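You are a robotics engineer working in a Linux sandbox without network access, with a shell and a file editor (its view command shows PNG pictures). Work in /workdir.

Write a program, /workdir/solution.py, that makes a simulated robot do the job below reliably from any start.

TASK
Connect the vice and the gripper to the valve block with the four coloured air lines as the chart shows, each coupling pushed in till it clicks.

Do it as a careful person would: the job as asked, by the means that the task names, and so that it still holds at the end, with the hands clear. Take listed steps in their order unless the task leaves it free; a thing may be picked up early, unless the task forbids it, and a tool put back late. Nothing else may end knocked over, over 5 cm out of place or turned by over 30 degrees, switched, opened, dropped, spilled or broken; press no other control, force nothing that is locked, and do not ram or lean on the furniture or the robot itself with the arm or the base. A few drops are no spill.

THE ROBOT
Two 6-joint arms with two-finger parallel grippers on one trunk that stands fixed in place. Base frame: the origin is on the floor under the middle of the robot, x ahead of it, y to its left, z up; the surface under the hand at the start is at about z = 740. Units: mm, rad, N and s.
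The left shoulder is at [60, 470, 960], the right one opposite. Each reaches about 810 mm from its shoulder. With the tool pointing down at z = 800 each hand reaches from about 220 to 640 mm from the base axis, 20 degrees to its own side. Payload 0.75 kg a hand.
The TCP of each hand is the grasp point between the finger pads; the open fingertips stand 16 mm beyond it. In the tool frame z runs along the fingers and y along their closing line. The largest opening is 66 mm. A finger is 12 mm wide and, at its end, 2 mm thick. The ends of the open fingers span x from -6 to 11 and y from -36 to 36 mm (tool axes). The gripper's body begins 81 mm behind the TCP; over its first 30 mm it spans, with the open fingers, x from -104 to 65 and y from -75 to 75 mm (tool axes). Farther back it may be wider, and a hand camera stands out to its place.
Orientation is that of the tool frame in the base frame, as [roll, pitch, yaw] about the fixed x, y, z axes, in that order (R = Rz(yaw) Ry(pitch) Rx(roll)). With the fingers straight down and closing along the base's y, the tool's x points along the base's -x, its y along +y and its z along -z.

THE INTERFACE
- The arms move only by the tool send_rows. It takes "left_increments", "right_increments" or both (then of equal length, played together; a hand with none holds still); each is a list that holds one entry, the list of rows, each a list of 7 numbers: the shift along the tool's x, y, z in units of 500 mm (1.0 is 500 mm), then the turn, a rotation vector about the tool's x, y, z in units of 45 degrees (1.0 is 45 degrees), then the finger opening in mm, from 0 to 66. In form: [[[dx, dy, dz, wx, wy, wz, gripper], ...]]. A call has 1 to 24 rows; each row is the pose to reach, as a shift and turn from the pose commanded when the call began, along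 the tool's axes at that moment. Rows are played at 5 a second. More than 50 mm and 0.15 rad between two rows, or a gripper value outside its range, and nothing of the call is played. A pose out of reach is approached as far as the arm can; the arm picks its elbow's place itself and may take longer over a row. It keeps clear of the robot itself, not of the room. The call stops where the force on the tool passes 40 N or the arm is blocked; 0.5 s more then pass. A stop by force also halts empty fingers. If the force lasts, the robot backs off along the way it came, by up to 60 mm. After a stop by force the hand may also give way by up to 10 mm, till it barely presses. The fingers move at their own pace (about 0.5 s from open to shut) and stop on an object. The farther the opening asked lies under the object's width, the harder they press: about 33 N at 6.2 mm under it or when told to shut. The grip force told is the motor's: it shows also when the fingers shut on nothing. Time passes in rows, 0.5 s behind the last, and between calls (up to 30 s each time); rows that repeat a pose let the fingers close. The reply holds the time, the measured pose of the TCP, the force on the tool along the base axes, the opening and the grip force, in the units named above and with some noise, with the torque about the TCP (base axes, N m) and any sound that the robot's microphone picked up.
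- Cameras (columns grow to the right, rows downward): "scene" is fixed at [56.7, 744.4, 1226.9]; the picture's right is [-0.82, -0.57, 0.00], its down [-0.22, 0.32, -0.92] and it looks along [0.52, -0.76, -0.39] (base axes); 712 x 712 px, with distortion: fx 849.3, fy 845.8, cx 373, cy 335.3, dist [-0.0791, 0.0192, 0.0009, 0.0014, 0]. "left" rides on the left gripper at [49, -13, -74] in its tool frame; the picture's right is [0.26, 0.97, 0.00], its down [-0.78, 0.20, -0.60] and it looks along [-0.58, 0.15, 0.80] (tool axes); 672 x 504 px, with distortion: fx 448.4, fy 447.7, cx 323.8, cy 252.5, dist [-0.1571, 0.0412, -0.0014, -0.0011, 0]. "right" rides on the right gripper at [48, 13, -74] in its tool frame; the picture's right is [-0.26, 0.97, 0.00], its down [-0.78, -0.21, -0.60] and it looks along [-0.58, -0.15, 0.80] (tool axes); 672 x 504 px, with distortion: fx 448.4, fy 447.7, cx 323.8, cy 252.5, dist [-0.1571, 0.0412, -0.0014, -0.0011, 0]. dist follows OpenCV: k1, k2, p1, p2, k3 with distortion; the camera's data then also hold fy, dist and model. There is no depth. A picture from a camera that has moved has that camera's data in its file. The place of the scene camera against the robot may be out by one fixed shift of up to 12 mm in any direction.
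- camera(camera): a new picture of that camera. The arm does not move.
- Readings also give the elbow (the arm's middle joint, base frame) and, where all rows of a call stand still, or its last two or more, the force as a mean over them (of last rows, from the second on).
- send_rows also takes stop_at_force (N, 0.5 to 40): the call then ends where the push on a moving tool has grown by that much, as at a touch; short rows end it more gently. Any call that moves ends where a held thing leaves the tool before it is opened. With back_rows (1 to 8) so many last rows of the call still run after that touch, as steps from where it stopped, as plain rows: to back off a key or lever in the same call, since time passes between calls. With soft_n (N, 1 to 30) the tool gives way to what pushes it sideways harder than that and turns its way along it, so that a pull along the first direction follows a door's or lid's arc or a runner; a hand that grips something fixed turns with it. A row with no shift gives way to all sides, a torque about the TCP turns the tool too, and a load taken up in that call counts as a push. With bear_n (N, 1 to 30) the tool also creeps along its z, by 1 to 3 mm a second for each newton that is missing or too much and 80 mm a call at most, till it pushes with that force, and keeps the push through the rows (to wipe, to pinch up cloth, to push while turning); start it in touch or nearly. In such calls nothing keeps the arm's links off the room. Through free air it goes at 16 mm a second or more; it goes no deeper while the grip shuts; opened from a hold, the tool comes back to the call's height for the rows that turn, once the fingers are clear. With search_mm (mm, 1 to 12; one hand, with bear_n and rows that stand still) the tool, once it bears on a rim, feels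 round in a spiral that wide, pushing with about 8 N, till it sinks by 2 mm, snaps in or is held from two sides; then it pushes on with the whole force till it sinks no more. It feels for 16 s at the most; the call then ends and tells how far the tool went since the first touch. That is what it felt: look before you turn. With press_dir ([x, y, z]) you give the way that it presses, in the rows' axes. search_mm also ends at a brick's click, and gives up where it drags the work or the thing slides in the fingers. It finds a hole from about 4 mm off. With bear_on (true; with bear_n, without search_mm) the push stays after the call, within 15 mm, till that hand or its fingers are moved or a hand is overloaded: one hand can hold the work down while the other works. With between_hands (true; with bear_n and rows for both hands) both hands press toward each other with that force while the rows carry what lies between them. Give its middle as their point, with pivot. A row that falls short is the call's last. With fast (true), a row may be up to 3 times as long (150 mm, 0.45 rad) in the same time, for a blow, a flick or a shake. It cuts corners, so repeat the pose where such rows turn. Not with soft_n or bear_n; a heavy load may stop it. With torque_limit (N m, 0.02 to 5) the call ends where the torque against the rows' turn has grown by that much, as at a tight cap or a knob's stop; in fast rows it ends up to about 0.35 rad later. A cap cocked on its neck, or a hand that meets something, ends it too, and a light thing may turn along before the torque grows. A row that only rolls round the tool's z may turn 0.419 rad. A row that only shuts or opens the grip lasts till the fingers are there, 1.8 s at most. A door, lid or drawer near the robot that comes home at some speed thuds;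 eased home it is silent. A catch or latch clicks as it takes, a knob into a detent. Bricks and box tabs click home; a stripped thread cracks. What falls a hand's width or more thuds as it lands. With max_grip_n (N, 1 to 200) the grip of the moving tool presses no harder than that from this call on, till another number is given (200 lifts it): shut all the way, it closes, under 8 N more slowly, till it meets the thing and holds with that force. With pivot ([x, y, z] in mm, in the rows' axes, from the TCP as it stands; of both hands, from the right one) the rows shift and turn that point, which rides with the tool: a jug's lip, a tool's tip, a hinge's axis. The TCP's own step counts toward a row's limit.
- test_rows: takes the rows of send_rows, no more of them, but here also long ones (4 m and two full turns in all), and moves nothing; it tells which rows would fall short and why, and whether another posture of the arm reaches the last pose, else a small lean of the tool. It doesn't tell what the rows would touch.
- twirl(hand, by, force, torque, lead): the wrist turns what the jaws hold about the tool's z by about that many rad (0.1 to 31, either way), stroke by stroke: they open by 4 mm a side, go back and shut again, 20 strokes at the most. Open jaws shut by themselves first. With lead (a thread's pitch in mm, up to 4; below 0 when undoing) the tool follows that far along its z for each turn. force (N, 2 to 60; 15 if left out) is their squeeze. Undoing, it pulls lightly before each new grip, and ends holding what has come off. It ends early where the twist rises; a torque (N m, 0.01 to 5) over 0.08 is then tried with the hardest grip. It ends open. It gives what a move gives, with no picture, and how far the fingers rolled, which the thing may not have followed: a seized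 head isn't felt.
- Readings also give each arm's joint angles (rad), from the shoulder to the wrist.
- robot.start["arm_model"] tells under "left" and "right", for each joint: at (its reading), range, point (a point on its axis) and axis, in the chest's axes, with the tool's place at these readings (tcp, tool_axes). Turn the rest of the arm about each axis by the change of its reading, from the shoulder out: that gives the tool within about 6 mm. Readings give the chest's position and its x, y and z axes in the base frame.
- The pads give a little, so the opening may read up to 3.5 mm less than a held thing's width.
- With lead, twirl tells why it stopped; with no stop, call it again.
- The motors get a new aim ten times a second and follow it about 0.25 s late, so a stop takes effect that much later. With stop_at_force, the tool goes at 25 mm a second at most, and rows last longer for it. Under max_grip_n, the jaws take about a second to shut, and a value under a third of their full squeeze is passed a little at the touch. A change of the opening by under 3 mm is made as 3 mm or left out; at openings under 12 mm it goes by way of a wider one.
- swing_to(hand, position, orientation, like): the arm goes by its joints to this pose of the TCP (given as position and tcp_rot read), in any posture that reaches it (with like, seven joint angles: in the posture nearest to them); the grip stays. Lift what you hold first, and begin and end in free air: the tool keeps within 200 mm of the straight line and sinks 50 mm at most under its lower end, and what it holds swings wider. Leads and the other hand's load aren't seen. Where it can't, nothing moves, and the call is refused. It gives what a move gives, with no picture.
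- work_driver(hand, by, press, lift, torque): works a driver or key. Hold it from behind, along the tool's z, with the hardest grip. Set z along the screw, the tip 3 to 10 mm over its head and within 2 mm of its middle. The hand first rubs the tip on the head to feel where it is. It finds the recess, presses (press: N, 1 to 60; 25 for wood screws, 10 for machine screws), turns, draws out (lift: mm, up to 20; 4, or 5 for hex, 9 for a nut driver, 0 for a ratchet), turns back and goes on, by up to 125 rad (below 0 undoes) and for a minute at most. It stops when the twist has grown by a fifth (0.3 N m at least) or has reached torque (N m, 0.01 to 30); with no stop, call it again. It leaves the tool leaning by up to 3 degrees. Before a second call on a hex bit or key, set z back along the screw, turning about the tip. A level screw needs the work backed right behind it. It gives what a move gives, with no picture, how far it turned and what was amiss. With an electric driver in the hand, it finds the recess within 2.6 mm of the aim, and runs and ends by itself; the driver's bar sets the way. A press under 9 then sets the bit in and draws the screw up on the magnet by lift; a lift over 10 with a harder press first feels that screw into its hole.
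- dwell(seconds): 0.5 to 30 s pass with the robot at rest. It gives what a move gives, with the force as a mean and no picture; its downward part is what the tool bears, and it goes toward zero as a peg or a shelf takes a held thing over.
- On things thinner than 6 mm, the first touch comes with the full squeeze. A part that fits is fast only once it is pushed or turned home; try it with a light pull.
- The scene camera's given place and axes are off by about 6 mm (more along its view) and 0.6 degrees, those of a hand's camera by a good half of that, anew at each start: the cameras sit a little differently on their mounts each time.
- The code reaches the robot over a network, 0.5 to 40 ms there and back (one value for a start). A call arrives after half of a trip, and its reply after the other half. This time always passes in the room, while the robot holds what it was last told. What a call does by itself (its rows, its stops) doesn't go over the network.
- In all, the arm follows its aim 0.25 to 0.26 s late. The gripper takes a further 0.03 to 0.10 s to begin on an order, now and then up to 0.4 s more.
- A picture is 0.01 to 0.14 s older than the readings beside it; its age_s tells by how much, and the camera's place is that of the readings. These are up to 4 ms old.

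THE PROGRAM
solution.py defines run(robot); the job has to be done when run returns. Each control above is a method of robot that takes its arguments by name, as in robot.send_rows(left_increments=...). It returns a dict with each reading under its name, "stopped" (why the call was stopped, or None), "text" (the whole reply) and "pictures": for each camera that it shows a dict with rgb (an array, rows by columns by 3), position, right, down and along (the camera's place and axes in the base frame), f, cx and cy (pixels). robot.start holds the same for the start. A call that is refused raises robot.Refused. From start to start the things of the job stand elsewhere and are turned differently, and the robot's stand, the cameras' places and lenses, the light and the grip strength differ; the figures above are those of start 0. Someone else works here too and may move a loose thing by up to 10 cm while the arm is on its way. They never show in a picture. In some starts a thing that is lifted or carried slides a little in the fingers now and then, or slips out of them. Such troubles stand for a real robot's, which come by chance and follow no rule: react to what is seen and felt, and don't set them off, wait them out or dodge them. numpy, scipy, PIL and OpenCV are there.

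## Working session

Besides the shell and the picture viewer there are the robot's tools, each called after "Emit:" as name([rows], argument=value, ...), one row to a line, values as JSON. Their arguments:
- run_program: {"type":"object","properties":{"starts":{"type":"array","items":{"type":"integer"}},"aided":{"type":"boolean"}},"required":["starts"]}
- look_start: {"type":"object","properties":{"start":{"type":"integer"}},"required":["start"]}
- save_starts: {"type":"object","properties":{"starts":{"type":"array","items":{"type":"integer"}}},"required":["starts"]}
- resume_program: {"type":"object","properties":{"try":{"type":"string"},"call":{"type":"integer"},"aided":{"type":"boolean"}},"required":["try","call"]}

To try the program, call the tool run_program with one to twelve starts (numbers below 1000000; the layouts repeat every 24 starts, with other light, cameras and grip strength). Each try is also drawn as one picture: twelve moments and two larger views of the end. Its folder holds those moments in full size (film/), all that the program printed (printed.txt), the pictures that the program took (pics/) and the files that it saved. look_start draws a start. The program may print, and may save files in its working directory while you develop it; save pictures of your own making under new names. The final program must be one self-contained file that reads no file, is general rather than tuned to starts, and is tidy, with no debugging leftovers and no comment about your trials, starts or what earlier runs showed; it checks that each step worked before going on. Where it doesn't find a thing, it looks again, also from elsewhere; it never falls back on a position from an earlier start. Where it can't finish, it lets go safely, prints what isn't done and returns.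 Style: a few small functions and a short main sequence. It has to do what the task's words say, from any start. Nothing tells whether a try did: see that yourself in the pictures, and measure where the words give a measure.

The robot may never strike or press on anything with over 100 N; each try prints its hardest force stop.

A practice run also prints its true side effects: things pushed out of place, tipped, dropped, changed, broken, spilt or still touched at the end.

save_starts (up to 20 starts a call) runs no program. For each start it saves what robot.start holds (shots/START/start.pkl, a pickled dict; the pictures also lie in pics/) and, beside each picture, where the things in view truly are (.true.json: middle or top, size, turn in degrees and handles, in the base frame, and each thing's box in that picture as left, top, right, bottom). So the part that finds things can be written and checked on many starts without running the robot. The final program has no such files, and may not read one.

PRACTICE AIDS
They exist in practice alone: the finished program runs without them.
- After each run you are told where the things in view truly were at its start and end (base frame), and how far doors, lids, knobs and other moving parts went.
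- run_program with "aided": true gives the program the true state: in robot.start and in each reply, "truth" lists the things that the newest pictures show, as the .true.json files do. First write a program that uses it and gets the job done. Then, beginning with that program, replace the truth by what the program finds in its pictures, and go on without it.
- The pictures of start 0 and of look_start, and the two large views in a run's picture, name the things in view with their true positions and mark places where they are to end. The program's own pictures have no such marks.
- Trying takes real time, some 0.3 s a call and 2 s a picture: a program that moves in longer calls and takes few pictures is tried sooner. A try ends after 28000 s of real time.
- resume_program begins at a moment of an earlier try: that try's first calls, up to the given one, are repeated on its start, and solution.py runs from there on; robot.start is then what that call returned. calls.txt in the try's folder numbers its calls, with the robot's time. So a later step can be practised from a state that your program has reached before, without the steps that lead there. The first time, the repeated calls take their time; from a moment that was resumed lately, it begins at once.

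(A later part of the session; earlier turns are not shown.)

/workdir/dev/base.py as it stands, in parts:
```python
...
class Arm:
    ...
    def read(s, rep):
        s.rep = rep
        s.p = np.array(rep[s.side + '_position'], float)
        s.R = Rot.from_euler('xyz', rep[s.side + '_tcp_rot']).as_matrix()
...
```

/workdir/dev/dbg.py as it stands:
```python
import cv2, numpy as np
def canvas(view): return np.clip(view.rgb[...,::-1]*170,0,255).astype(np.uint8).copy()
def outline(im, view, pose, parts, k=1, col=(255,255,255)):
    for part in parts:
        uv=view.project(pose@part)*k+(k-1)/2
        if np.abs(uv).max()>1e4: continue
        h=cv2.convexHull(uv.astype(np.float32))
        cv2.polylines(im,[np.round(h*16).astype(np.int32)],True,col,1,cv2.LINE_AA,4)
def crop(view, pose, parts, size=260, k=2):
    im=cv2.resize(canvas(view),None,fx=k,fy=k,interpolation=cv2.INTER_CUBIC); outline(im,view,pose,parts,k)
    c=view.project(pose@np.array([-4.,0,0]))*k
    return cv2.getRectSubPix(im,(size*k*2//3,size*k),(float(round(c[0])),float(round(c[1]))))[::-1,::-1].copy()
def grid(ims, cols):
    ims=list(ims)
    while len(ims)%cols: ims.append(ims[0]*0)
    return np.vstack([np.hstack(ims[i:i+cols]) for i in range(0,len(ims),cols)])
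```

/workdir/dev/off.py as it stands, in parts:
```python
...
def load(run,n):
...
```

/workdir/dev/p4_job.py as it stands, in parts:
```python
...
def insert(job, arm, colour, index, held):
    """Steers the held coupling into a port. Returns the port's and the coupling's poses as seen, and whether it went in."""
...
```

```bash
cd /workdir/dev; cat p1_vision.py p3_survey.py
```

```text
"""Connects the vice and the gripper to the valve block with four air lines, as the chart shows."""
from itertools import islice, product

import cv2
import numpy as np
from scipy import ndimage
from scipy.optimize import least_squares
from scipy.sparse.csgraph import dijkstra
from scipy.spatial.distance import cdist
from scipy.spatial.transform import Rotation

UP = np.array([0.0, 0.0, 1.0])
BENCH_Z = 740.0
COLOURS = ("red", "yellow", "green", "blue")
HUES = {"red": 2, "yellow": 43, "green": 140, "blue": 220}
CHROMA = {"red": (1, -1, 0), "yellow": (0.25, 0.75, -1), "green": (-0.8, 1, -0.2), "blue": (-0.5, -0.5, 1)}

# The blocks are bolted down in one row. Row frame: x into the ports, y to the left, z up.
PORTS = ["vice OPEN", "vice CLOSE", "valve A", "valve B", "valve C", "valve D", "gripper OPEN", "gripper CLOSE"]
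PORT_Y = np.array([225.0, 177.0, 60.0, 20.0, -20.0, -60.0, -177.0, -225.0])
PORT_BLOCK = [name.split()[0] for name in PORTS]
PORT_Z = BENCH_Z + 43.0
RING_RADIUS, RING_HOLE = 10.1, 6.05

# Coupling frame: origin in its middle, x toward the nipple's tip.
TIP, HEX_FRONT, HEX_BACK, TAIL = 25.0, 12.2, -16.0, -25.0
LYING_Z, HOSE_Z = BENCH_Z + 7.5, BENCH_Z + 4.0


def lathe(profile, sides):
    """Corner points of a solid around the x axis with the given (x, radius) profile."""
    angles = np.arange(sides) * 2 * np.pi / sides
    return np.array([[x, r * np.cos(a), r * np.sin(a)] for x, r in profile for a in angles])


NIPPLE = lathe([(HEX_FRONT, 3.9), (TIP - 1.9, 3.9), (TIP - 0.95, 3.65), (TIP - 0.25, 2.95), (TIP, 2.0)], 16)
HEXAGON = lathe([(HEX_BACK, 8.66), (HEX_FRONT, 8.66)], 6)
FERRULE = lathe([(TAIL, 4.45), (HEX_BACK, 6.3)], 16)
STUB = lathe([(TAIL - 8, 2.9), (TAIL, 2.9)], 16)


# ---------------------------------------------------------------- geometry

def unit(v):
    return v / np.linalg.norm(v, axis=-1, keepdims=True)


def heading_of(v):
    return np.degrees(np.arctan2(v[1], v[0]))


def ramp(values, low, high):
    return np.clip((values - low) / (high - low), 0.0, 1.0)


class Pose:
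    """A rigid placement. `a @ b` chains two of them, `a @ points` places points."""

    def __init__(self, pos=(0, 0, 0), rot=None):
        self.pos = np.array(pos, float)
        self.rot = np.eye(3) if rot is None else np.array(rot, float)

    @staticmethod
    def of(pos=(0, 0, 0), heading=0.0, pitch=0.0, roll=0.0):
        return Pose(pos, Rotation.from_euler("ZYX", [heading, pitch, roll], degrees=True).as_matrix())

    def __matmul__(self, other):
        if isinstance(other, Pose):
            return Pose(self @ other.pos, self.rot @ other.rot)
        return np.asarray(other, float) @ self.rot.T + self.pos

    def inverse(self):
        return Pose(-self.pos @ self.rot, self.rot.T)

    def shifted(self, by):
        return Pose(self.pos + by, self.rot)

    def nudged(self, step):
        """Shifted (mm) and turned (rotation vector, degrees) along its own axes."""
        return self @ Pose(step[:3], Rotation.from_rotvec(step[3:], degrees=True).as_matrix())

    def twist_to(self, other):
        """The shift (mm) and turn (rad) in base axes that lead to the other pose."""
        return np.r_[other.pos - self.pos, Rotation.from_matrix(other.rot @ self.rot.T).as_rotvec()]

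    @property
    def axis(self):
        return self.rot[:, 0]

    @property
    def heading(self):
        return heading_of(self.axis)


def refine(pose, misfit, spread):
    """The pose near the given one with the least misfit; spread tells how far off each freedom may be."""
    spread = np.array(spread, float)
    fit = least_squares(lambda x: np.r_[misfit(pose.nudged(x * spread)), x], np.zeros(6), ftol=1e-5, max_nfev=30)
    return pose.nudged(fit.x * spread)


def forgiving(errors, scale):
    """Residuals in units of scale, in which outliers count for little."""
    return np.sign(errors) * np.sqrt(np.log1p((errors / scale) ** 2))


# ---------------------------------------------------------------- pictures

class View:
    """A hand camera's picture, freed of distortion and colour cast, with its colours told apart."""

    def __init__(self, picture):
        axes = np.array([picture["right"], picture["down"], picture["along"]], float).T
        self.camera = Pose(picture["position"], Rotation.from_matrix(axes).as_matrix())
        lens = np.array([[picture["f"], 0, picture["cx"]], [0, picture.get("fy", picture["f"]), picture["cy"]], [0, 0, 1]])
        self.lens = lens + [[0, 0, 30], [0, 0, 20], [0, 0, 0]]
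        rgb = np.asarray(picture["rgb"], np.float32)
        size = (rgb.shape[1] + 60, rgb.shape[0] + 40)
        maps = cv2.initUndistortRectifyMap(lens, np.array(picture.get("dist", [0] * 5), float), None, self.lens, size, cv2.CV_32FC1)
        self.rgb = cv2.GaussianBlur(cv2.remap(rgb / self.white(rgb), *maps, cv2.INTER_LINEAR), (0, 0), 0.8)
        self.hue, self.sat, self.val = cv2.split(cv2.cvtColor(self.rgb, cv2.COLOR_RGB2HSV))
        self.paint = {colour: self.tinted(hue) for colour, hue in HUES.items()}
        self.gold, self.mixes = self.paint["yellow"], {}

    @staticmethod
    def white(rgb):
        """The colour of the light grey things, which fill most of a picture."""
        pixels = rgb[::3, ::3].reshape(-1, 3)
        top = pixels.max(1)
        grey = pixels[(np.ptp(pixels, axis=1) < 0.3 * top) & (top > 0.5 * np.percentile(top, 95))]
        if len(grey) < 100:
            return np.full(3, 160.0, np.float32)
        return (np.median(grey / grey.mean(1, keepdims=True), 0) * np.percentile(grey.mean(1), 60)).astype(np.float32)

    def tinted(self, hue):
        off = np.abs((self.hue - hue + 180) % 360 - 180)
        return ramp(off, 24, 15) * ramp(self.sat, 0.2, 0.42) * ramp(self.sat * self.val, 0.05, 0.14)

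    def painted(self, colours):
        """Where the picture shows any of these colours."""
        key = tuple(colours)
        if key not in self.mixes:
            self.mixes[key] = np.max([self.paint[colour] for colour in colours], 0)
        return self.mixes[key]

    def chroma(self, colour):
        return self.rgb @ np.array(CHROMA[colour], np.float32)

    def project(self, points):
        seen = (self.camera.inverse() @ points) @ self.lens.T
        return seen[..., :2] / np.maximum(seen[..., 2:], 1e-3)

    def rays(self, pixels):
        pixels = np.asarray(pixels, float)
        lifted = np.concatenate([pixels, np.ones_like(pixels[..., :1])], -1)
        return unit(lifted @ np.linalg.inv(self.lens).T @ self.camera.rot.T)

    def on_plane(self, pixels, point, normal=UP):
        rays = self.rays(pixels)
        return self.camera.pos + rays * (((point - self.camera.pos) @ normal) / (rays @ normal))[..., None]

    def sample(self, layer, points):
        return read_layer(layer, self.project(points))


def read_layer(layer, pixels):
    return ndimage.map_coordinates(layer, [pixels[..., 1], pixels[..., 0]], order=1)


def find_edges(layer, pixels, normals, reach):
    """Where the layer drops most along each normal, and whether it drops enough to be an edge."""
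    steps = np.arange(-reach - 2, reach + 2.1, 0.5)
    profiles = read_layer(layer, pixels[:, None] + normals[:, None] * steps[:, None])
    drops = -np.gradient(profiles, 0.5, axis=1)
    best = 4 + np.argmax((drops * np.exp(-0.5 * (steps / reach) ** 2))[:, 4:-4], axis=1)
    around = best[:, None] + np.arange(-4, 5)
    near = np.take_along_axis(drops, around, 1)
    weights = np.maximum(near - 0.5 * near[:, 4:5], 0) + 1e-9
    offsets = (weights * steps[around]).sum(1) / weights.sum(1)
    return pixels + normals * offsets[:, None], near[:, 4] > 0.012


def fit_outline(view, pose, outline, spread, reaches):
    """Pulls a model's outline onto the picture's edges. Returns the pose and the share of outline that lies on one."""
    start = pose
    spread = np.array(spread, float)
    for reach in reaches:
        pieces = [(points, normals, *find_edges(layer, view.project(pose @ points), normals, reach))
                  for layer, points, normals in outline(pose) if len(points)]
        if not pieces:
            return pose, 0.0
        points, normals, edges, found = (np.concatenate(column) for column in zip(*pieces))
        scale = max(0.8, reach / 4)

        def errors(x):
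            return ((view.project(start.nudged(x * spread) @ points) - edges) * normals).sum(1)[found]
        guess = np.zeros(6) if pose is start else guess
        guess = least_squares(lambda x: np.r_[0.5 * forgiving(errors(x), scale), x], guess, ftol=1e-5, max_nfev=25).x
        pose = start.nudged(guess * spread)
    return pose, np.sum(np.abs(errors(guess)) < 1.5) / len(points)


# ---------------------------------------------------------------- couplings

def hull_of(view, pose, corners):
    """The corners on a convex solid's outline, their pixels and the outward normals of the sides that follow them."""
    pixels = view.project(pose @ corners)
    order = cv2.convexHull(pixels.astype(np.float32), returnPoints=False).ravel()
    sides = np.roll(pixels[order], -1, 0) - pixels[order]
    return corners[order], pixels[order], unit(sides @ [[0, -1], [1, 0]] + 1e-9)


def depth_inside(hull, pixels):
    _, corners, normals = hull
    return ((corners * normals).sum(1) - pixels @ normals.T).min(1)


def coupling_outline(view, colour, pose):
    """Points on the visible outlines of a coupling's parts, with the layer that drops there."""
    paint, brass = view.chroma(colour), view.chroma("yellow")
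    parts = [(STUB, paint), (FERRULE, brass), (HEXAGON, paint), (NIPPLE, brass)]
    if (pose.inverse() @ view.camera.pos)[0] > 0:
        parts.reverse()
    hulls = [hull_of(view, pose, corners) for corners, _ in parts]
    for index, ((corners, pixels, normals), (_, layer)) in enumerate(zip(hulls, parts)):
        lengths = np.linalg.norm(np.roll(pixels, -1, 0) - pixels, axis=1)
        along = np.interp(np.arange(0, lengths.sum(), 3.0), np.r_[0, np.cumsum(lengths)], np.arange(len(lengths) + 1))
        side, share = along.astype(int), along[:, None] % 1
        points = corners[side] * (1 - share) + np.roll(corners, -1, 0)[side] * share
        seen = points[:, 0] > TAIL - 5
        for cover in hulls[:index] + (hulls[index + 1:] if colour == "yellow" else []):
            seen &= depth_inside(cover, view.project(pose @ points)) < -1.5
        yield layer, points[seen], normals[side][seen]


def fit_coupling(view, colour, pose, spread):
    """Fits the coupling's shape to the picture, however its hexagon is rolled."""
    def outline(trial):
        return coupling_outline(view, colour, trial)
    fits = [fit_outline(view, pose @ Pose.of(roll=roll), outline, spread, (10, 6, 3, 2)) for roll in (0, 30)]
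    return max(fits, key=lambda fit: fit[1])


def likeness(view, colour, centres, axes):
    """How much the picture looks like a coupling at each of many places (up to 1), by a few probe points."""
    across = unit(np.cross(view.camera.pos - centres, axes))
    frames = np.stack([axes, across, np.cross(axes, across)], 1)
    paint, gold = view.paint[colour], view.gold
    either = np.maximum(paint, gold)
    cover = 0.55 * view.painted([other for other in COLOURS if other not in (colour, "yellow")])

    def mean(layer, probes):
        return view.sample(layer, centres[:, None] + np.array(probes, float) @ frames).mean(1)
    body = mean(np.maximum(paint, cover), [(x, y, -4) for x in (-11, -4, 3, 10) for y in (-5.5, 0, 5.5)])
    nipple = mean(np.maximum(gold, cover), [(20, -1.5, -3), (20, 1.5, -3), (23, 0, -2)])
    ferrule = mean(np.maximum(gold, cover), [(-18, -3, -4), (-18, 3, -4), (-22, 0, -4)])
    hose = mean(np.maximum(paint, cover), [(-29, 0, 0), (-33, 0, 0), (-37, 0, 0)])
    beside = mean(either, [(x, side * y, z) for x, y, z in ((-10, 11, 0), (8, 11, 0), (20, 7, -3), (-27, 7.5, 0)) for side in (-1, 1)])
    ahead = mean(either, [(30, 0, -3), (33, 0, -3)])
    return (3 * body + nipple + ferrule + hose) / 6 - 0.5 * beside - 0.15 * ahead


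def level_couplings(view, colour, middle, radius):
    """The couplings of a colour that the picture shows around a point and at its height, as (pose, likeness)."""
    span = np.arange(-radius, radius, 1.5)
    grid = middle + np.stack(np.meshgrid(span, span, [0], indexing="ij"), -1)[:, :, 0]
    spots = grid[ndimage.uniform_filter(view.sample(view.paint[colour], grid), 7) > 0.72]
    spots = spots[::1 + len(spots) // 300]
    if not len(spots):
        return []
    headings = np.arange(0, 360, 10.0)
    axes = np.array([Pose.of(heading=heading).axis for heading in headings])
    scores = likeness(view, colour, np.tile(spots, (len(axes), 1)), np.repeat(axes, len(spots), 0)).reshape(len(axes), -1)
    best, found = scores.max(0), []
    while len(found) < 4 and best.max() > 0.4:
        index = best.argmax()
        start = Pose.of(spots[index], headings[scores[:, index].argmax()])
        found.append(best_nearby(view, colour, start, np.arange(-7.5, 8, 1.5), np.arange(-2, 2.1), [0], headings=np.arange(-8, 9, 2)))
        best[np.all(np.abs(found[-1][0].inverse() @ spots) < (34, 11, 1), axis=1)] = 0
    return found


def crowding(views, points, colours=COLOURS):
    """For each point, how surely a line is there: one picture shows its paint, and none shows bare bench around it."""
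    painted = np.max([view.sample(view.painted(colours), points) for view, _ in views], 0)
    bare = np.max([view.sample(layer, points) for view, layer in views], 0)
    return painted * (1 - bare)


def with_bare(view, margin):
    """The view and where it shows neither a line nor a finger within so many pixels."""
    bare = (view.painted(COLOURS) < 0.3) & (view.val > 0.45)
    return view, ndimage.minimum_filter(bare.astype(np.float32), 2 * margin + 1)


def best_nearby(view, colour, pose, xs, ys, zs, headings=(0,), pitches=(0,)):
    """The likeliest pose among shifts and turns of the given one, and its likeness."""
    trials = np.stack(np.meshgrid(xs, ys, zs, headings, pitches), -1).reshape(-1, 5).astype(float)
    turns = Rotation.from_euler("ZY", trials[:, 3:], degrees=True).as_matrix()
    scores = likeness(view, colour, pose @ trials[:, :3], turns[:, :, 0] @ pose.rot.T)
    best = np.argmax(scores - 1e-3 * np.abs(trials).sum(1))
    return pose @ Pose(trials[best, :3], turns[best]), scores[best]


# ---------------------------------------------------------------- ports and chart

def port_of(row, index):
    return row @ Pose((0, PORT_Y[index], 0))


def ring_outline(view, pose, offsets, hidden=()):
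    """Points on both edges of the gold rings that lie at these offsets along a pose's y."""
    layer = view.chroma("yellow")
    for radius, outward in ((RING_RADIUS, 1), (RING_HOLE, -1)):
        circle = lathe([(0, radius)], int(radius * 6))
        for offset in offsets:
            points = circle + (0, offset, 0)
            pixels = view.project(pose @ points)
            normals = unit((np.roll(pixels, -1, 0) - np.roll(pixels, 1, 0)) @ [[0, -1], [1, 0]])
            normals *= outward * np.sign(((pixels - pixels.mean(0)) * normals).sum())
            seen = np.ones(len(points), bool)
            for hull in hidden:
                seen &= depth_inside(hull, pixels) < -3
            yield layer, points[seen], normals[seen]


def whole_rings(view):
    """The gold rings that are seen in full, as (place, block that the face around them looks like)."""
    contours, tree = cv2.findContours((view.gold > 0.6).astype(np.uint8), cv2.RETR_CCOMP, cv2.CHAIN_APPROX_NONE)
    rings = []
    for contour, links in zip(contours, tree[0] if contours else []):
        if links[3] >= 0 or links[2] < 0 or len(contour) < 25:
            continue
        centre, widths, _ = cv2.fitEllipse(contour)
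        if abs(cv2.contourArea(contour) / (np.pi * widths[0] * widths[1] / 4) - 1) > 0.06:
            continue
        ray = view.rays(centre)
        spread = np.percentile(np.arccos(np.minimum(view.rays(contour[:, 0]) @ ray, 1)), 92)
        around = centre + (contour[:, 0] - centre) * 1.35
        red, _, blue = (np.median(read_layer(view.rgb[..., k], around)) for k in range(3))
        block = "valve" if red > 0.55 else "vice" if blue > 1.25 * red else "gripper"
        rings.append((view.camera.pos + ray * RING_RADIUS / np.tan(spread), block))
    return [ring for ring in rings if abs(ring[0][2] - PORT_Z) < 45]


def find_row(view, guess, doubt):
    """The pose of the row of ports as this picture shows it and the middle of the seen ports' offsets, or None."""
    rings = whole_rings(view)
    if len(rings) < 2:
        return None
    places = guess.inverse() @ np.array([place for place, _ in rings])
    options = {}
    for shift in (places[:, 1, None] - PORT_Y).ravel():
        gaps = np.abs(places[:, 1, None] - shift - PORT_Y)
        pairs = tuple((ring, port) for ring, port in enumerate(gaps.argmin(1)) if gaps[ring, port] < 13)
        fitting = sum(1 if rings[ring][1] == PORT_BLOCK[port] else 0.2 for ring, port in pairs)
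        options[pairs] = fitting - 0.5 * (shift / doubt) ** 2
    pairs, *others = sorted(options, key=options.get, reverse=True)
    rivals = [other for other in others if not set(other) & set(pairs)]
    if len(pairs) < 2 or (rivals and options[pairs] - options[rivals[0]] < 0.5):
        return None
    seen = np.array([rings[ring][0] for ring, _ in pairs])
    offsets = PORT_Y[[port for _, port in pairs]]
    middle, offsets = offsets.mean(), offsets - offsets.mean()

    def misfit(pose):
        points = pose @ np.outer(offsets, (0, 1, 0))
        return np.r_[(view.project(points) - view.project(seen)).ravel(), (points - seen).ravel() / 8]
    pose = refine(Pose(seen.mean(0), guess.rot), misfit, (20, 20, 20, 4, 4, 4))
    pose, share = fit_outline(view, pose, lambda trial: ring_outline(view, trial, offsets), (20, 20, 20, 4, 4, 4), (4, 2, 2))
    return (pose, middle) if share > 0.7 else None


def read_chart(view, row):
    """The two ports that the chart gives to each colour, or None. Its eight dots stand in the order of the ports."""
    dots = []
    for colour in COLOURS:
        thickness = ndimage.distance_transform_edt(view.paint[colour] > 0.5)
        smooth = ndimage.gaussian_filter(thickness, 1)
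        peaks = np.argwhere((smooth == ndimage.maximum_filter(smooth, 13)) & (thickness > 2))
        found = []
        for v, u in peaks:
            place = row.inverse() @ view.on_plane((u, v), row @ (250, 0, 0), row.axis)
            around = (u, v) + lathe([(0, 2 * thickness[v, u] + 2)], 24)[:, 1:]
            on_card = np.mean((read_layer(view.val, around) > 0.6) & (read_layer(view.sat, around) < 0.25)) > 0.55
            if on_card and abs(place[1]) < 400 and 50 < place[2] < 250:
                found.append((smooth[v, u], place[1], place[2], colour))
        dots += sorted(found, reverse=True)[:2]
    if len(dots) < 8:
        return None
    dots.sort(key=lambda dot: -dot[1])
    _, ys, zs, colours = zip(*dots)
    in_line = np.abs(np.polyval(np.polyfit(ys, zs, 1), ys) - zs).max() < 5
    if not in_line or set(colours[2:6]) != set(COLOURS):
        return None
    return {colour: [port for port in range(8) if colours[port] == colour] for colour in COLOURS}


# ---------------------------------------------------------------- survey

# Places in the row's frame from which an arm looks at the ports: back, aside, up, heading, lean, roll (left arm's signs).
STATIONS = [(140, 0, 110, 0, 10, -10), (130, 200, 100, 0, 15, 0), (90, 230, 30, -30, 25, 10), (90, 150, 30, 40, 15, 0),
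            (75, 40, 25, 0, 20, -30), (90, 70, 35, -40, 15, -5)]
CHART_STATIONS = [(230, 180, 280, -26, 12), (230, 140, 250, -10, 20), (230, 140, 250, -32, 20), (200, 60, 190, -7, 70)]
SAFE_Z = BENCH_Z + 125


def calibrate(arms, sightings, row):
    """Finds the row's place and each arm's joint and camera errors that best explain all sightings of the row."""
    spread = np.r_[np.radians([1.2, 0.8, 0.8, 3, 2, 3]), 2.5, 2.5, 3]

    def misfit(x):
        place = Pose.of((*row.pos[:2] + x[:2], PORT_Z), row.heading + x[2])
        for arm, errors in zip(arms, x[3:].reshape(2, 9) * spread):
            arm.bias, arm.camera_shift = errors[:6], errors[6:]
        gaps = [x[3:], place.heading / 3]
        for arm, joints, seen, middle in sightings:
            camera = arm.kinematics(joints + arm.bias)[0] @ arm.mount.shifted(arm.camera_shift)
            gap = (place @ Pose((0, middle, 0))).twist_to(camera @ seen)
            gaps.append(forgiving(np.r_[gap[:3] / (np.linalg.norm(seen.pos) / 130), np.degrees(gap[3:]) / (0.7, 1.5, 0.7)], 2) * 2)
        return np.hstack(gaps), place
    fit = least_squares(lambda x: misfit(x)[0], np.zeros(21), ftol=1e-4, max_nfev=25)
    trace("cal", np.round(fit.x[3:].reshape(2, 9) * spread * ([57.3] * 6 + [1] * 3), 1).tolist(), misfit(fit.x)[1], fit.cost)  #DBG
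    return misfit(fit.x)[1]


def rise_to(arm, target, opening):
    """Goes up, clear of everything, and then to the target, where the fingers have this opening."""
    if arm.pose.pos[2] < SAFE_Z - 10:
        arm.move(arm.pose.shifted(UP * (SAFE_Z - arm.pose.pos[2])))
    arm.opening = opening
    return arm.move(target)


def park(arm):
    home = tool_pose((290, 380 * arm.sign, 1010), -40 * arm.sign, 0)
    if np.linalg.norm(arm.pose.pos - home.pos) > 20:
        rise_to(arm, home, WIDE)


def survey(arms):
    """Looks at the ports from afar and then from near. Returns the row's pose, or None."""
    row, sightings = Pose((500, 0, PORT_Z)), []

    def sight(arm, pose, doubt):
        arm.move(pose)
        view = arm.look()
        found = find_row(view, row, doubt)
        trace("pic", "row", view, [], [found[0] @ Pose((0, y - found[1], 0)) for y in PORT_Y] if found else [], *(found or []))  #DBG
        if found:
            sightings.append((arm, arm.joints, view.camera.inverse() @ found[0], found[1]))
        return found

    for arm in arms:
        if not any(sight(arm, tool_pose((x, y * arm.sign, 970), 0, 0), 100) for x, y in ((330, 170), (290, 120), (370, 220))):
            return None
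        park(arm)
    row = calibrate(arms, sightings, row)
    for arm in arms:
        for back, aside, up, heading, lean, roll in STATIONS:
            pose = tool_pose(row @ (-back, aside * arm.sign, up), row.heading + heading * arm.sign, lean, roll * arm.sign)
            if arm.reaches(pose) and sight(arm, pose, 12):
                row = calibrate(arms, sightings, row)
        park(arm)
    return row


def read_wiring(arms, row):
    """Looks at the chart from one place after another until it can be read."""
    for back, aside, up, heading, lean in CHART_STATIONS:
        for arm in arms:
            pose = tool_pose(row @ (-back, aside * arm.sign, up), row.heading + heading * arm.sign, lean)
            if arm.reaches(pose):
                arm.move(pose)
                view = arm.look()
                wiring = read_chart(view, row)
                trace("pic", "chart", view, [], [], wiring)  #DBG
                park(arm)
                if wiring:
                    return wiring
    return None
```

```bash
cd /workdir; for r in 040 041 043 045; do python3 dev/an.py "${r}_*" | grep -E '=====|as-|in-' | sed -E 's/H\([^)]*\)//g; s/\[[^]]*\]//g; s/ +/ /g' | cut -c1-170; done | awk '/=====/{printf "\n%s ",$2; next}{printf "| %s ",$0}'
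```

```text
040_start45 | @37 p15 ygrb as-r w5 as-b w5 as-g w5 fast in-y w0 as-g w5 in-y w5 
040_start49 | @37 p15 ygbr as-b w5 as-r w5 in-g w5 in-y w5 as-g w5 
040_start50 | @37 p15 ygrb as-r w5 as-bx w5 fast as-g w5 as-b w5 as-gx w5 as-bx w5 
040_start54 | @37 p15 ygbr as-b w5 as-r w5 in-g w5 as-g w5 | @247 p59 in-g w5 r green 427,-83,-54>gO/0 c0.0 w16 f. *. OK 
040_start58 | @37 p15 yrgb as-rx w0 as-b w5 in-g w4 as-rx w0 as-g w5 as-rx w0 as-rx w5 
040_start64 | @46 p18 ygbr as-b w5 as-g w5 as-rx w5 
040_start67 | @37 p15 ygbr as-b w5 as-g w0 as-rx w5 as-g w5 
040_start73 | @37 p15 ygbr as-b w5 as-r w5 in-g w5 in-y w0 as-g w5 in-y w5 
041_start53 | @46 p18 ygbr as-b w5 as-rx w4 in-g w0 in-g w5 as-g w5 
041_start59 | @37 p15 ygbr as-b w5 as-rx w5 as-g w5 as-rx w5 
041_start63 | @40 p16 ygbr as-bx w5 as-r w5 as-g w5 in-y w5 as-bx w5 as-gx w5 fast as-bx w5 as-gx w5 
041_start70 | @38 p15 gbyr as-bx w5 as-r w5 as-y w5 
041_start78 | @37 p15 ygbr as-b w5 as-r w5 in-g w5 as-g w5 
041_start80 | @35 p14 yrgb in-r w5 as-b w5 as-g w5 as-rx w5 
041_start82 | @37 p15 yrgb as-rx w5 as-b w5 in-g w5 as-g w5 | @320 p73 in-g w5 r green 388,-61,-60>gO/0 c0.0 w15 f. *. OK 
041_start88 | @37 p15 ygbr as-b w5 as-g w5 as-rx w5 
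041_start91 | @37 p15 ygbr as-b w5 as-g w5 as-rx w5 as-r w5 
041_start92 | @37 p15 ygbr as-bx w6 as-r w5 as-g w5 
041_start95 | @37 p15 ygbr as-b w5 as-rx w5 as-g w5 
041_start97 | @37 p15 ygbr as-b w5 as-r w5 in-g w5 in-y w5 as-g w5 
043_start96 | @37 p15 ygbr as-b w5 as-rx w4 as-gx w5 as-bx w5 as-gx w5 
043_start99 | @37 p15 ygbr as-b w5 as-r w5 as-g w5 
043_start100 | @37 p15 yrgb as-r w5 as-b w5 in-g w5 as-g w5 
043_start103 | @35 p14 yrgb as-r w5 as-b w5 as-g w5 
043_start105 | @37 p15 ygbr as-b w5 as-r w5 as-g w6 
043_start107 | @37 p15 ygbr as-b w5 as-rx w5 as-g w5 
043_start108 | @40 p16 ygrb as-r w5 as-b w5 as-g w4 fast as-g w5 
043_start109 | @37 p15 ygrb as-rx w5 as-b w5 as-g w5 
043_start110 | @37 p15 gybr as-b w5 as-r w5 as-y w5 | @329 p70 as-r w5 
043_start112 | @37 p15 ygbr as-b w5 as-g w5 as-rx w5 
043_start113 | @37 p15 ygbr as-b w5 as-r w5 in-g w5 as-g w5 
043_start114 | @37 p15 ygbr as-b w5 as-r w5 as-g w5 | @506 p104 as-bx w4 as-b w5 l blue 274,374,-124>vC/0 c0.0 w15 f *. OK 
045_start108 | @40 p16 ygrb as-r w5 as-b w5 as-g w5 as-y w5 
045_start124 | @35 p14 yrgb as-r w5 as-b w5 in-g w5 as-g w5 
045_start132 | @40 p16 ygrb as-r w5 as-b w5 as-g w5 as-y w5 as-rx w5 fast as-bx w5 as-gx w5 as-rx w5 as-bx w4 as-gx w0 as-bx w5 as-gx w5 | @454 p83 as-bx w5 as-bx w5 as-bx w5 as-bx w5 
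045_start133 | @39 p16 ygrb as-rx w5 as-b w5 as-g w5 
045_start134 | @39 p16 gybr as-b w5 as-r w5 as-y w5 as-rx w5 fast as-yx w0 as-rx as-yx w5 
045_start138 | @37 p15 ygbr as-b w5 as-r w5 as-g w5 
045_start156 | @42 p17 ygrb as-r w5 as-b w5 as-g w5 as-y w5 
045_start158 | @39 p16 gybr as-b w5 as-r w5 as-y w5 as-yx w5 as-rx w5 as-yx w5 as-rx w5 as-yx w5 | @350 p68 as-rx w5 
```

```bash
cd /workdir; grep -n -i -B12 -A3 'stopped\|force on' runs/045_start134/log.txt | cut -c1-220 | head -90; cat dev/tracer.py | head -80
```

```text
177-    mv l t=310.8 [ 265.  370. 1063.] [-88.   0. -24.] err [-0.9 -0.6  2.1] 0.9 F[ 4.1 -3.6  2. ] w66.0
178-    mv l t=314.1 [ 290.  380. 1010.] [-40.   0.  -0.] err [-0.9  1.2  0.2] 0.4 F[ 5.2 -1.6  3.1] w66.0
179-    mv r t=318.2 [ 267. -470. 1063.] [ 88.   0. -24.] err [-0.4 -1.   0. ] 74.5 F[5.6 1.6 2.9] w66.0
180-  pic 37 map
181-  pic 38 map
182-  pic 39 map
183-  pic 40 map
184-ASIDE red ['yellow'] 80 290 239.28 False
185-HAUL 0.74 right [ 354.6 -573.1  757.4] hpr[-168.    16.4 -154.9] 9 [ 369.8 -596.6  767.4] hpr[-171.8   16.4 -154.9]
186-    mv r t=321.5 [ 339. -557.  866.] [  4. -24.  18.] err [-0.   0.4 -2. ] 0.5 F[1.6 0.6 3.3] w28.1
187-    mv r t=323.9 [ 347. -565.  776.] [  4. -24.  18.] err [ 0.7 -1.   0.8] 0.3 F[-4.2  1.   3.8] w28.1
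188-    mv r t=325.2 [ 351. -570.  766.] [  4. -24.  18.] err [ 0.   1.3 -0.3] 0.2 F[-4.3  0.4  4.6] w28.1
189:EV 173 stopped in row 3 (right hand): the force on the tool passed its limit at 42 N (the readings are from after the stop); the commanded pose is now the measured one
190-    mv r t=326.8 [ 353. -572.  761.] [  4. -24.  18.] err [-1.7  3.5  3.9] 0.8 F[-4.   1.5  5.7] w27.6
191-    mv r t=329.2 [ 336. -552.  804.] [  5. -24.  18.] err [-1.2 -0.1  2.5] 0.5 F[ 6.5 -1.1 -4.4] w28.1
192-    mv r t=330.4 [ 334. -552.  865.] [  5. -24.  18.] err [-1.8  0.5 -0.5] 0.2 F[ 0.1 -1.7 -4.4] w28.1
--
707-    mv r t=1091.8 [ 290. -380. 1010.] [40.  0. -0.] err [  6.  -12.5   2.3] 24.1 F[4.7 3.1 2.4] w66.0
708-    mv l t=1095.2 [ 265.  200. 1063.] [-88.   0. -24.] err [ 0.4  0.4 -4.5] 1.1 F[-4.1  7.2 -4.1] w66.0
709-    mv l t=1097.2 [ 265.  370. 1063.] [-88.   0. -24.] err [-0.6 -0.1  2. ] 1.1 F[ 3.5 -4.2  3.8] w66.0
710-    mv l t=1100.4 [ 290.  380. 1010.] [-40.   0.  -0.] err [ 0.4  0.3 -0.4] 0.1 F[ 4.7 -3.1  1.6] w66.0
711-    mv r t=1104.5 [ 267. -470. 1063.] [ 88.   0. -24.] err [-0.5 -1.1  0. ] 74.4 F[5.8 1.9 2.6] w66.0
712-  pic 130 map
713-  pic 131 map
714-  pic 132 map
715-  pic 133 map
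716-BRING [393.7 -55.1 752.8] [ 251.  -199.7  744. ]
717-HAUL 0.53 right [ 379.6 -141.8  756.7] hpr[-98.2  17.6 167.4] 3 [ 252.2 -202.6  766.7] hpr[-131.7   17.6  167.4]
718-    mv r t=1110.0 [ 387. -156.  869.] [86. 12. 18.] err [ 43.  -80.2 -21. ] 58.8 F[-7.2 -4.9  0.3] w28.1
719:EV 614 stopped in row 20 (right hand): the force on the tool passed its limit at 51 N (the readings are from after the stop); the commanded pose is now the measured one
720-    mv r t=1114.4 [ 383. -149.  777.] [86. 12. 18.] err [ 39.2 -76.9  14.8] 60.3 F[0.3 1.4 1.6] w28.1
721-    mv r t=1116.9 [ 421. -223.  837.] [29. -4. -0.] err [-0.9 -2.3 -2.7] 0.8 F[ 0.2 -0.1 -4.6] w28.1
722-state 616 red
import numpy as np, cv2, os, pickle
import dbg
from scipy.spatial.transform import Rotation
np.set_printoptions(suppress=True, linewidth=200, precision=1)
N = [0]; CALLS = [0]; ORDER = []
def log(*a):
    with open('log.txt', 'a') as f: print(*a, file=f)
def fmt(p):
    return f"{p.pos.round(1)} hpr{np.round(Rotation.from_matrix(p.rot).as_euler('ZYX', degrees=True), 1)}"
def trace(G, kind, *a):
    if kind == 'call':
        CALLS[0] += 1
        ex = [l for l in a[0]['text'].split('\n') if 'heard' in l or 'stopped in' in l or 'out of reach' in l]
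        if ex: log('EV', CALLS[0], *ex)
    elif kind == 'order':
        ORDER[:] = a[0]
    elif kind == 'state':
        job, colour = a
        st = dict(call=CALLS[0], row=(job.row.pos, job.row.rot), wiring=job.wiring, seated=set(job.seated), tried=[(p.pos, p.rot) for p in job.tried],
                  last=job.arms.index(job.last_arm), order=list(ORDER), colour=colour, sides=job.sides, lanes=job.lanes, unheard=set(job.unheard),
                  arms=[dict(bias=x.bias, camera_shift=x.camera_shift, lead=x.lead, opening=x.opening) for x in job.arms])
        os.makedirs('state', exist_ok=True); pickle.dump(st, open(f'state/{CALLS[0]}.pkl', 'wb'))
        log('state', CALLS[0], colour)
    elif kind == 'truth':
        arm, port = a
        ts = [t for t in arm.truth or [] if 'coupling' in t['name'] and np.linalg.norm(np.array(t['centre']) - port.pos + (17, 0, 0)) < 16]
        if ts: log('truth', ts[0]['centre'], ts[0]['tilt'])
    elif kind == 'move':
        arm, target = a; tw = target.twist_to(arm.pose)
        t = arm.t
        extra = [l for l in arm.text.split('\n') if not l.startswith(('left', 'right', 'chest', 't:', 'stops so far'))]
        log(f"    mv {arm.side[0]} t={t} {target.pos.round(0)} {arm.angles_of(target)[0].round(0)} err {tw[:3].round(1)} {np.degrees(np.linalg.norm(tw[3:])):.1f} F{arm.force} w{arm.width}", )
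    elif kind == 'pic':
        name, view, couplings, rings = a[:4]
        im = dbg.canvas(view)
        for p in couplings: dbg.outline(im, view, p, [G['NIPPLE'], G['HEXAGON'], G['FERRULE']])
        for p in rings: dbg.outline(im, view, p, [G['lathe']([(0, G['RING_RADIUS'])], 32)], col=(255, 0, 255))
        N[0] += 1; im = im[::-1, ::-1].copy()
        cv2.putText(im, f'{N[0]} {name}', (35, 45), 0, 0.8, (0, 255, 255), 2)
        os.makedirs('dbg', exist_ok=True); cv2.imwrite(f'dbg/{N[0]:03d}.jpg', im)
        pickle.dump(dict(call=CALLS[0], cam=(view.camera.pos, view.camera.rot), name=name, couplings=[(p.pos, p.rot) for p in couplings]), open(f'dbg/{N[0]:03d}.pkl', 'wb'))
        log(f'  pic {N[0]} {name}', *[fmt(x) if hasattr(x, 'rot') else np.round(x, 2) if isinstance(x, (float, np.floating, np.ndarray)) else x for x in a[4:]])
    else:
        log(kind, *[fmt(x) if hasattr(x, 'rot') else np.round(x, 2) if isinstance(x, (float, np.floating, np.ndarray)) else x for x in a])
```

```bash
cd /workdir; python3 - <<'E'
import glob,re,numpy as np
for d in sorted(glob.glob('runs/04[0135]_*')):
    L=open(d+'/log.txt').read().split('\n'); out=[]
    for i,l in enumerate(L):
        m=re.match(r'\s+mv (\w) t=([\d.]+) (\[.*?\]) (\[.*?\]) err \[(.*?)\] ([\d.]+)',l)
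        if m:
            e=np.linalg.norm([float(x) for x in m.group(5).split()]); a=float(m.group(6))
            if (a>8 or e>25) and not L[i-1].startswith('EV'):
                out.append(f"   {m.group(1)} t={m.group(2)} {m.group(3)} {m.group(4)} e={e:.0f} a={a}")
    if out: print(d,len(out)); print('\n'.join(out[:6]))
E
```

```text
runs/043_start114 1
   l t=259.9 [278. -30. 823.] [89. 11. 16.] e=58 a=5.9
runs/045_start108 1
   l t=880.5 [287. 256. 765.] [ 32. -21.  28.] e=2 a=16.8
runs/045_start132 3
   r t=1311.6 [219. 172. 868.] [152. -24.  25.] e=36 a=2.8
   l t=1468.6 [206. 144. 867.] [-187.   12.   18.] e=28 a=3.6
   l t=1998.0 [248. -50. 767.] [-117.  -12.   18.] e=48 a=4.8
runs/045_start134 82
   r t=255.3 [ 342. -564.  831.] [ 25. -18.  17.] e=3 a=46.3
   r t=263.2 [ 266. -300. 1063.] [ 88.   0. -24.] e=6 a=45.2
   r t=265.4 [ 290. -380. 1010.] [40.  0. -0.] e=15 a=24.6
   r t=278.2 [ 267. -470. 1063.] [ 88.   0. -24.] e=1 a=74.2
   r t=303.2 [ 266. -300. 1063.] [ 88.   0. -24.] e=6 a=45.6
   r t=305.4 [ 290. -380. 1010.] [40.  0. -0.] e=15 a=24.1
```

```bash
cd /workdir; grep -n 't=255.3' runs/045_start134/log.txt; sed -n 128,166p runs/045_start134/log.txt | cut -c1-260; ls runs/045_start134; grep -n 'right_joint\|joint' runs/045_start134/calls.txt | head -3; sed -n 128,146p runs/045_start134/calls.txt | cut -c1-300; python3 -c "
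import pickle,glob
f=glob.glob('/workdir/shots/*/start.pkl')[0]
s=pickle.load(open(f,'rb')); print(s['arm_model']['right'])"
```

```text
150:    mv r t=255.3 [ 342. -564.  831.] [ 25. -18.  17.] err [-1.8  0.6  2. ] 46.3 F[ 5.3  0.  -5.7] w27.8
    mv l t=226.8 [ 265.  370. 1063.] [-88.   0. -24.] err [-0.9 -1.   2.2] 1.1 F[ 3.2 -4.6  2.4] w66.0
    mv l t=230.2 [ 290.  380. 1010.] [-40.   0.  -0.] err [-0.1  0.3 -0.9] 0.6 F[ 6.3 -2.5  2.6] w66.0
    mv r t=233.6 [ 267. -470. 1063.] [ 88.   0. -24.] err [-0.3 -1.4  0.3] 0.2 F[4.6 2.8 2.7] w66.0
  pic 29 map
  pic 30 map
  pic 31 map
  pic 32 map
ASIDE red ['yellow'] 80 290 239.55 False
HAUL 0.15 right [ 362.3 -576.4  756.7] hpr[-152.    17.6 -167.4] 9 [ 369.6 -599.6  766.7] hpr[-158.2   17.6 -167.4]
    mv r t=239.2 [ 346. -574.  869.] [ 24. -12.  18.] err [-0.6  2.6 -3.5] 0.8 F[1.1 0.3 4.5] w28.1
    mv r t=241.5 [ 354. -575.  777.] [ 24. -12.  18.] err [ 0.3  0.4 -0.1] 0.4 F[-5.1  1.5  3. ] w28.1
    mv r t=242.7 [ 359. -576.  766.] [ 24. -12.  18.] err [ 0.  -1.6  0.1] 0.3 F[-4.4  1.7  3.5] w28.1
    mv r t=243.8 [ 361. -576.  760.] [ 24. -12.  18.] err [ 0.1 -0.1  2.4] 0.6 F[-18.3   5.4  21.2] w28.8
    mv r t=244.7 [ 361. -576.  764.] [ 25. -12.  18.] err [ 0.6 -0.2 -0.1] 0.9 F[ 3.5 -2.1 -2.8] w28.1
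    mv r t=247.0 [ 361. -576.  762.] [ 24. -12.  18.] err [-0.8  0.3 -0.5] 0.5 F[-11.4   2.5  14.4] w13.4
    mv r t=247.9 [ 360. -576.  762.] [ 24. -12.  18.] err [ 0.1  0.1 -0.3] 0.2 F[ 5.4 -3.7 -3.6] w13.0
gripped 4.8 32.9 0
EV 131 right hand out of reach, approached as far as the arm can: row 3 (row 3: the arm can't take that pose from this posture; short by 12.0 mm and 0.035 rad)
    mv r t=250.4 [ 361. -561.  856.] [ 26. -26.  11.] err [ -1.2  -9.  -67.3] 10.3 F[ 5.9 -2.1 -4.8] w4.8
FAST [ 5.9 -2.1 -4.8] 4.8
EV 132 right hand out of reach, approached as far as the arm can: row 1 (row 1: the arm can't take that pose from this posture; short by 15.0 mm and 0.052 rad)
    mv r t=251.2 [ 361. -576.  766.] [ 24. -12.  18.] err [-1.3  5.2 23.5] 5.3 F[ 7.2 -2.5 -3.9] w4.8
    mv r t=255.3 [ 342. -564.  831.] [ 25. -18.  17.] err [-1.8  0.6  2. ] 46.3 F[ 5.3  0.  -5.7] w27.8
    mv r t=256.4 [ 340. -564.  865.] [-19.  -0.  25.] err [-1.1 -2.1  0.6] 1.7 F[ 0.  -1.3 -6. ] w27.8
    mv r t=263.2 [ 266. -300. 1063.] [ 88.   0. -24.] err [ 2.4  0.9 -5.5] 45.2 F[-4.4 -4.9 -4. ] w66.0
    mv r t=265.4 [ 290. -380. 1010.] [40.  0. -0.] err [  5.9 -13.9   3.1] 24.6 F[4.9 1.7 2.9] w66.0
    mv l t=268.9 [ 265.  200. 1063.] [-88.   0. -24.] err [ 1.5 -0.1 -4.8] 1.2 F[-3.6  7.4 -2.8] w66.0
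    mv l t=270.9 [ 265.  370. 1063.] [-88.   0. -24.] err [-0.  -0.4  1.6] 0.9 F[ 4.4 -4.8  3.2] w66.0
    mv l t=274.1 [ 290.  380. 1010.] [-40.   0.  -0.] err [-0.6  0.7  0.2] 0.5 F[ 6.3 -2.3  1.8] w66.0
    mv r t=278.2 [ 267. -470. 1063.] [ 88.   0. -24.] err [-0.7 -1.2 -0. ] 74.2 F[5.6 2.8 5.2] w66.0
  pic 33 map
  pic 34 map
  pic 35 map
  pic 36 map
ASIDE yellow ['red'] 45 340 250.44 False
HAUL 0.71 right [ 372.5 -630.6  757.4] hpr[ 164.5   16.4 -154.9] 9 [ 409.7 -652.3  767.4] hpr[ 144.    16.4 -154.9]
    mv r t=281.8 [ 367. -609.  866.] [-23. -24.  18.] err [-1.5  1.  -3.7] 0.7 F[-5.8  1.   1.9] w27.8
    mv r t=284.1 [ 370. -620.  776.] [-23. -24.  18.] err [1.7 0.3 1.6] 0.2 F[-5.3  1.2  3.2] w27.8
    mv r t=285.4 [ 371. -626.  766.] [-23. -24.  18.] err [ 1.1  0.  -0.5] 0.2 F[-4.4  2.8  4.3] w27.8
calls.txt
dbg
film
film.png
log.txt
pics
printed.txt
solution.py
state
128 247.0 s send_rows
129 247.9 s send_rows
130 249.2 s send_rows
131 250.4 s send_rows
132 251.2 s send_rows
133 252.5 s send_rows
134 255.3 s send_rows
135 256.4 s send_rows
136 259.8 s send_rows
137 263.2 s send_rows
138 263.2 s camera
139 265.4 s send_rows
140 268.9 s send_rows
141 268.9 s camera
142 270.9 s send_rows
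143 270.9 s camera
144 274.1 s send_rows
145 278.2 s send_rows
146 278.2 s camera
{'at': [0.9156, 0.32847, 0.0, 1.34111, 0.00122, 1.48824, 0.90967], 'range': [[-3.05433, 3.05433], [-1.81514, 1.22173], [0.0, 0.0], [0.03491, 3.10669], [-3.05433, 3.05433], [-1.8326, 2.19911], [-3.05433, 3.05433]], 'point': [[60.0, -470.0, -48.0], [60.0, -470.0, 0.0], [60.0, -470.0, 0.0], [153.3, -348.6, 264.8], [274.6, -190.8, 245.1], [335.2, -111.9, 235.2], [334.1, -113.1, 130.5]], 'axis': [[0.0, 0.0, 1.0], [-0.7929, 0.6094, 0.0], [0.0, 0.0, 0.0], [-0.7929, 0.6094, 0.0], [0.6064, 0.789, -0.0985], [-0.7928, 0.6095, 0.0012], [-0.0108, -0.0121, -0.9999]], 'slides': [False, False, False, False, False, False, False], 'tcp': [333.2, -114.3, 35.5], 'tool_axes': [[-0.9999, -0.0049, 0.0101], [-0.005, 0.9999, -0.012], [-0.01, -0.0121, -0.9999]]}
```

```bash
cd /workdir; cat > dev/bend.py <<'E'
import glob,re,numpy as np,sys
sys.path.insert(0,'/workdir/dev')
from scipy.spatial.transform import Rotation
FD=np.diag([-1.,1,-1])
def bend(pos,ang,sign):
    R=Rotation.from_euler('ZXY',[ang[0],ang[1],-ang[2]],degrees=True).as_matrix()@FD
    z=R[:,2]; w=pos-200*z-np.array([60,470*sign,960]); r=np.linalg.norm(w); h=np.hypot(*w[:2])
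    fore=np.degrees(np.arccos(np.clip((r*r+300**2-306**2)/(2*r*300),-1,1))-np.arctan2(w[2],h))
    out=w[:2]/h
    tool=np.degrees(np.arctan2(-z[2],z[:2]@out))
    side=np.degrees(np.arcsin(np.cross(out,z[:2])))
    return tool-fore,side,r
allb=[]
for d in sorted(glob.glob('runs/04[0135]_*')):
    L=open(d+'/log.txt').read().split('\n'); out=[]
    for i,l in enumerate(L):
        m=re.match(r'\s+mv (\w) t=([\d.]+) \[(.*?)\] \[(.*?)\] err \[(.*?)\] ([\d.]+)',l)
        if m:
            p=np.array(m.group(3).split(),float); a=np.array(m.group(4).split(),float)
            b,s,r=bend(p,a,1 if m.group(1)=='l' else -1); allb.append(b)
            if b<12: out.append((round(b),round(s),round(r),m.group(1),m.group(2),p.astype(int).tolist(),a.astype(int).tolist()))
    if out: print(d,len(out),min(out))
print(np.percentile(allb,[0,.1,.5,1,2,5,10,50]))
E
python3 dev/bend.py 2>&1 | grep -v Deprec
```

```text
  side=np.degrees(np.arcsin(np.cross(out,z[:2])))
runs/040_start45 19 (2, 7, 236, 'l', '185.7', [294, 293, 759], [-19, 0, 18])
runs/040_start49 1 (4, -5, 243, 'l', '287.4', [358, 525, 765], [-2, 0, 18])
runs/040_start50 5 (7, 2, 310, 'l', '149.6', [414, 615, 767], [-5, 12, 18])
runs/040_start54 3 (10, -18, 268, 'l', '184.4', [290, 254, 760], [-55, -12, 18])
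runs/040_start58 7 (5, -8, 376, 'l', '27.0', [425, 145, 808], [1, -30, 20])
runs/040_start64 7 (8, -5, 291, 'l', '150.8', [389, 348, 759], [-33, 0, 18])
runs/040_start67 11 (-1, -12, 228, 'l', '138.1', [310, 322, 760], [-25, -12, 18])
runs/040_start73 1 (5, -3, 259, 'l', '285.5', [361, 577, 765], [11, 0, 18])
runs/041_start53 18 (1, -9, 225, 'l', '253.3', [311, 346, 756], [-50, 0, 18])
runs/041_start59 2 (5, -3, 255, 'l', '210.9', [369, 535, 765], [3, 0, 18])
runs/041_start63 11 (3, 16, 224, 'l', '346.0', [328, 536, 762], [20, 12, 18])
runs/041_start70 2 (4, 8, 373, 'r', '48.3', [420, -143, 808], [-1, 30, 20])
runs/041_start78 16 (4, -8, 246, 'l', '186.6', [287, 270, 760], [-63, 0, 18])
runs/041_start80 18 (5, 11, 247, 'l', '178.4', [352, 412, 756], [20, 0, 18])
runs/041_start82 5 (-2, -3, 271, 'r', '112.8', [415, -458, 766], [-3, 0, 25])
runs/041_start88 8 (6, 1, 263, 'r', '198.9', [373, -558, 765], [-14, 0, 18])
runs/041_start91 21 (3, -8, 242, 'l', '134.9', [314, 314, 759], [-53, 0, 18])
runs/041_start92 5 (5, 1, 255, 'l', '203.0', [371, 527, 765], [13, 0, 18])
runs/041_start95 4 (7, -9, 258, 'l', '204.5', [366, 535, 765], [-13, 0, 18])
runs/041_start97 1 (9, -10, 269, 'l', '288.2', [363, 580, 765], [-8, 0, 18])
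runs/043_start100 10 (5, -9, 375, 'l', '26.2', [420, 141, 808], [0, -30, 20])
runs/043_start103 14 (3, -2, 244, 'l', '198.5', [319, 633, 765], [28, 0, 18])
runs/043_start105 11 (9, -14, 297, 'l', '700.1', [374, 301, 762], [-93, 12, 18])
runs/043_start107 2 (5, 0, 258, 'l', '211.9', [374, 532, 765], [10, 0, 18])
runs/043_start108 6 (3, 1, 242, 'r', '109.0', [363, -488, 765], [0, 0, 18])
runs/043_start109 6 (4, -2, 374, 'l', '24.2', [364, 86, 808], [0, -30, 20])
runs/043_start110 22 (3, 10, 232, 'r', '608.2', [334, -550, 759], [10, 0, 18])
runs/043_start112 9 (8, -10, 266, 'l', '145.4', [373, 534, 765], [-15, 0, 18])
runs/043_start113 13 (2, 20, 358, 'l', '533.6', [413, 191, 764], [32, -24, 25])
runs/043_start114 11 (10, 4, 227, 'l', '188.6', [283, 337, 758], [-11, 0, 10])
runs/043_start96 7 (4, 0, 250, 'l', '337.0', [363, 544, 765], [13, 0, 18])
runs/043_start99 2 (6, -3, 266, 'l', '205.8', [370, 574, 765], [11, 0, 18])
runs/045_start108 26 (-4, 29, 241, 'l', '880.5', [287, 256, 765], [32, -21, 28])
runs/045_start124 3 (4, -8, 375, 'l', '24.6', [424, 145, 808], [1, -30, 20])
runs/045_start132 53 (1, 1, 237, 'r', '284.7', [358, -484, 759], [1, 0, 18])
runs/045_start133 6 (4, -2, 375, 'l', '26.2', [367, 87, 808], [0, -30, 20])
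runs/045_start134 45 (-9, -19, 229, 'r', '326.8', [353, -572, 761], [4, -24, 18])
runs/045_start138 15 (7, -2, 396, 'r', '785.2', [349, -69, 765], [-1, 24, 18])
runs/045_start156 8 (3, -1, 241, 'r', '110.1', [362, -487, 765], [-6, 0, 18])
runs/045_start158 35 (2, -7, 263, 'r', '323.7', [366, -603, 767], [-5, -12, 18])
[-9.0634129   1.8166413   5.34933098  7.88550311 11.70397556 18.73111373
 26.37193509 50.87851015]
```

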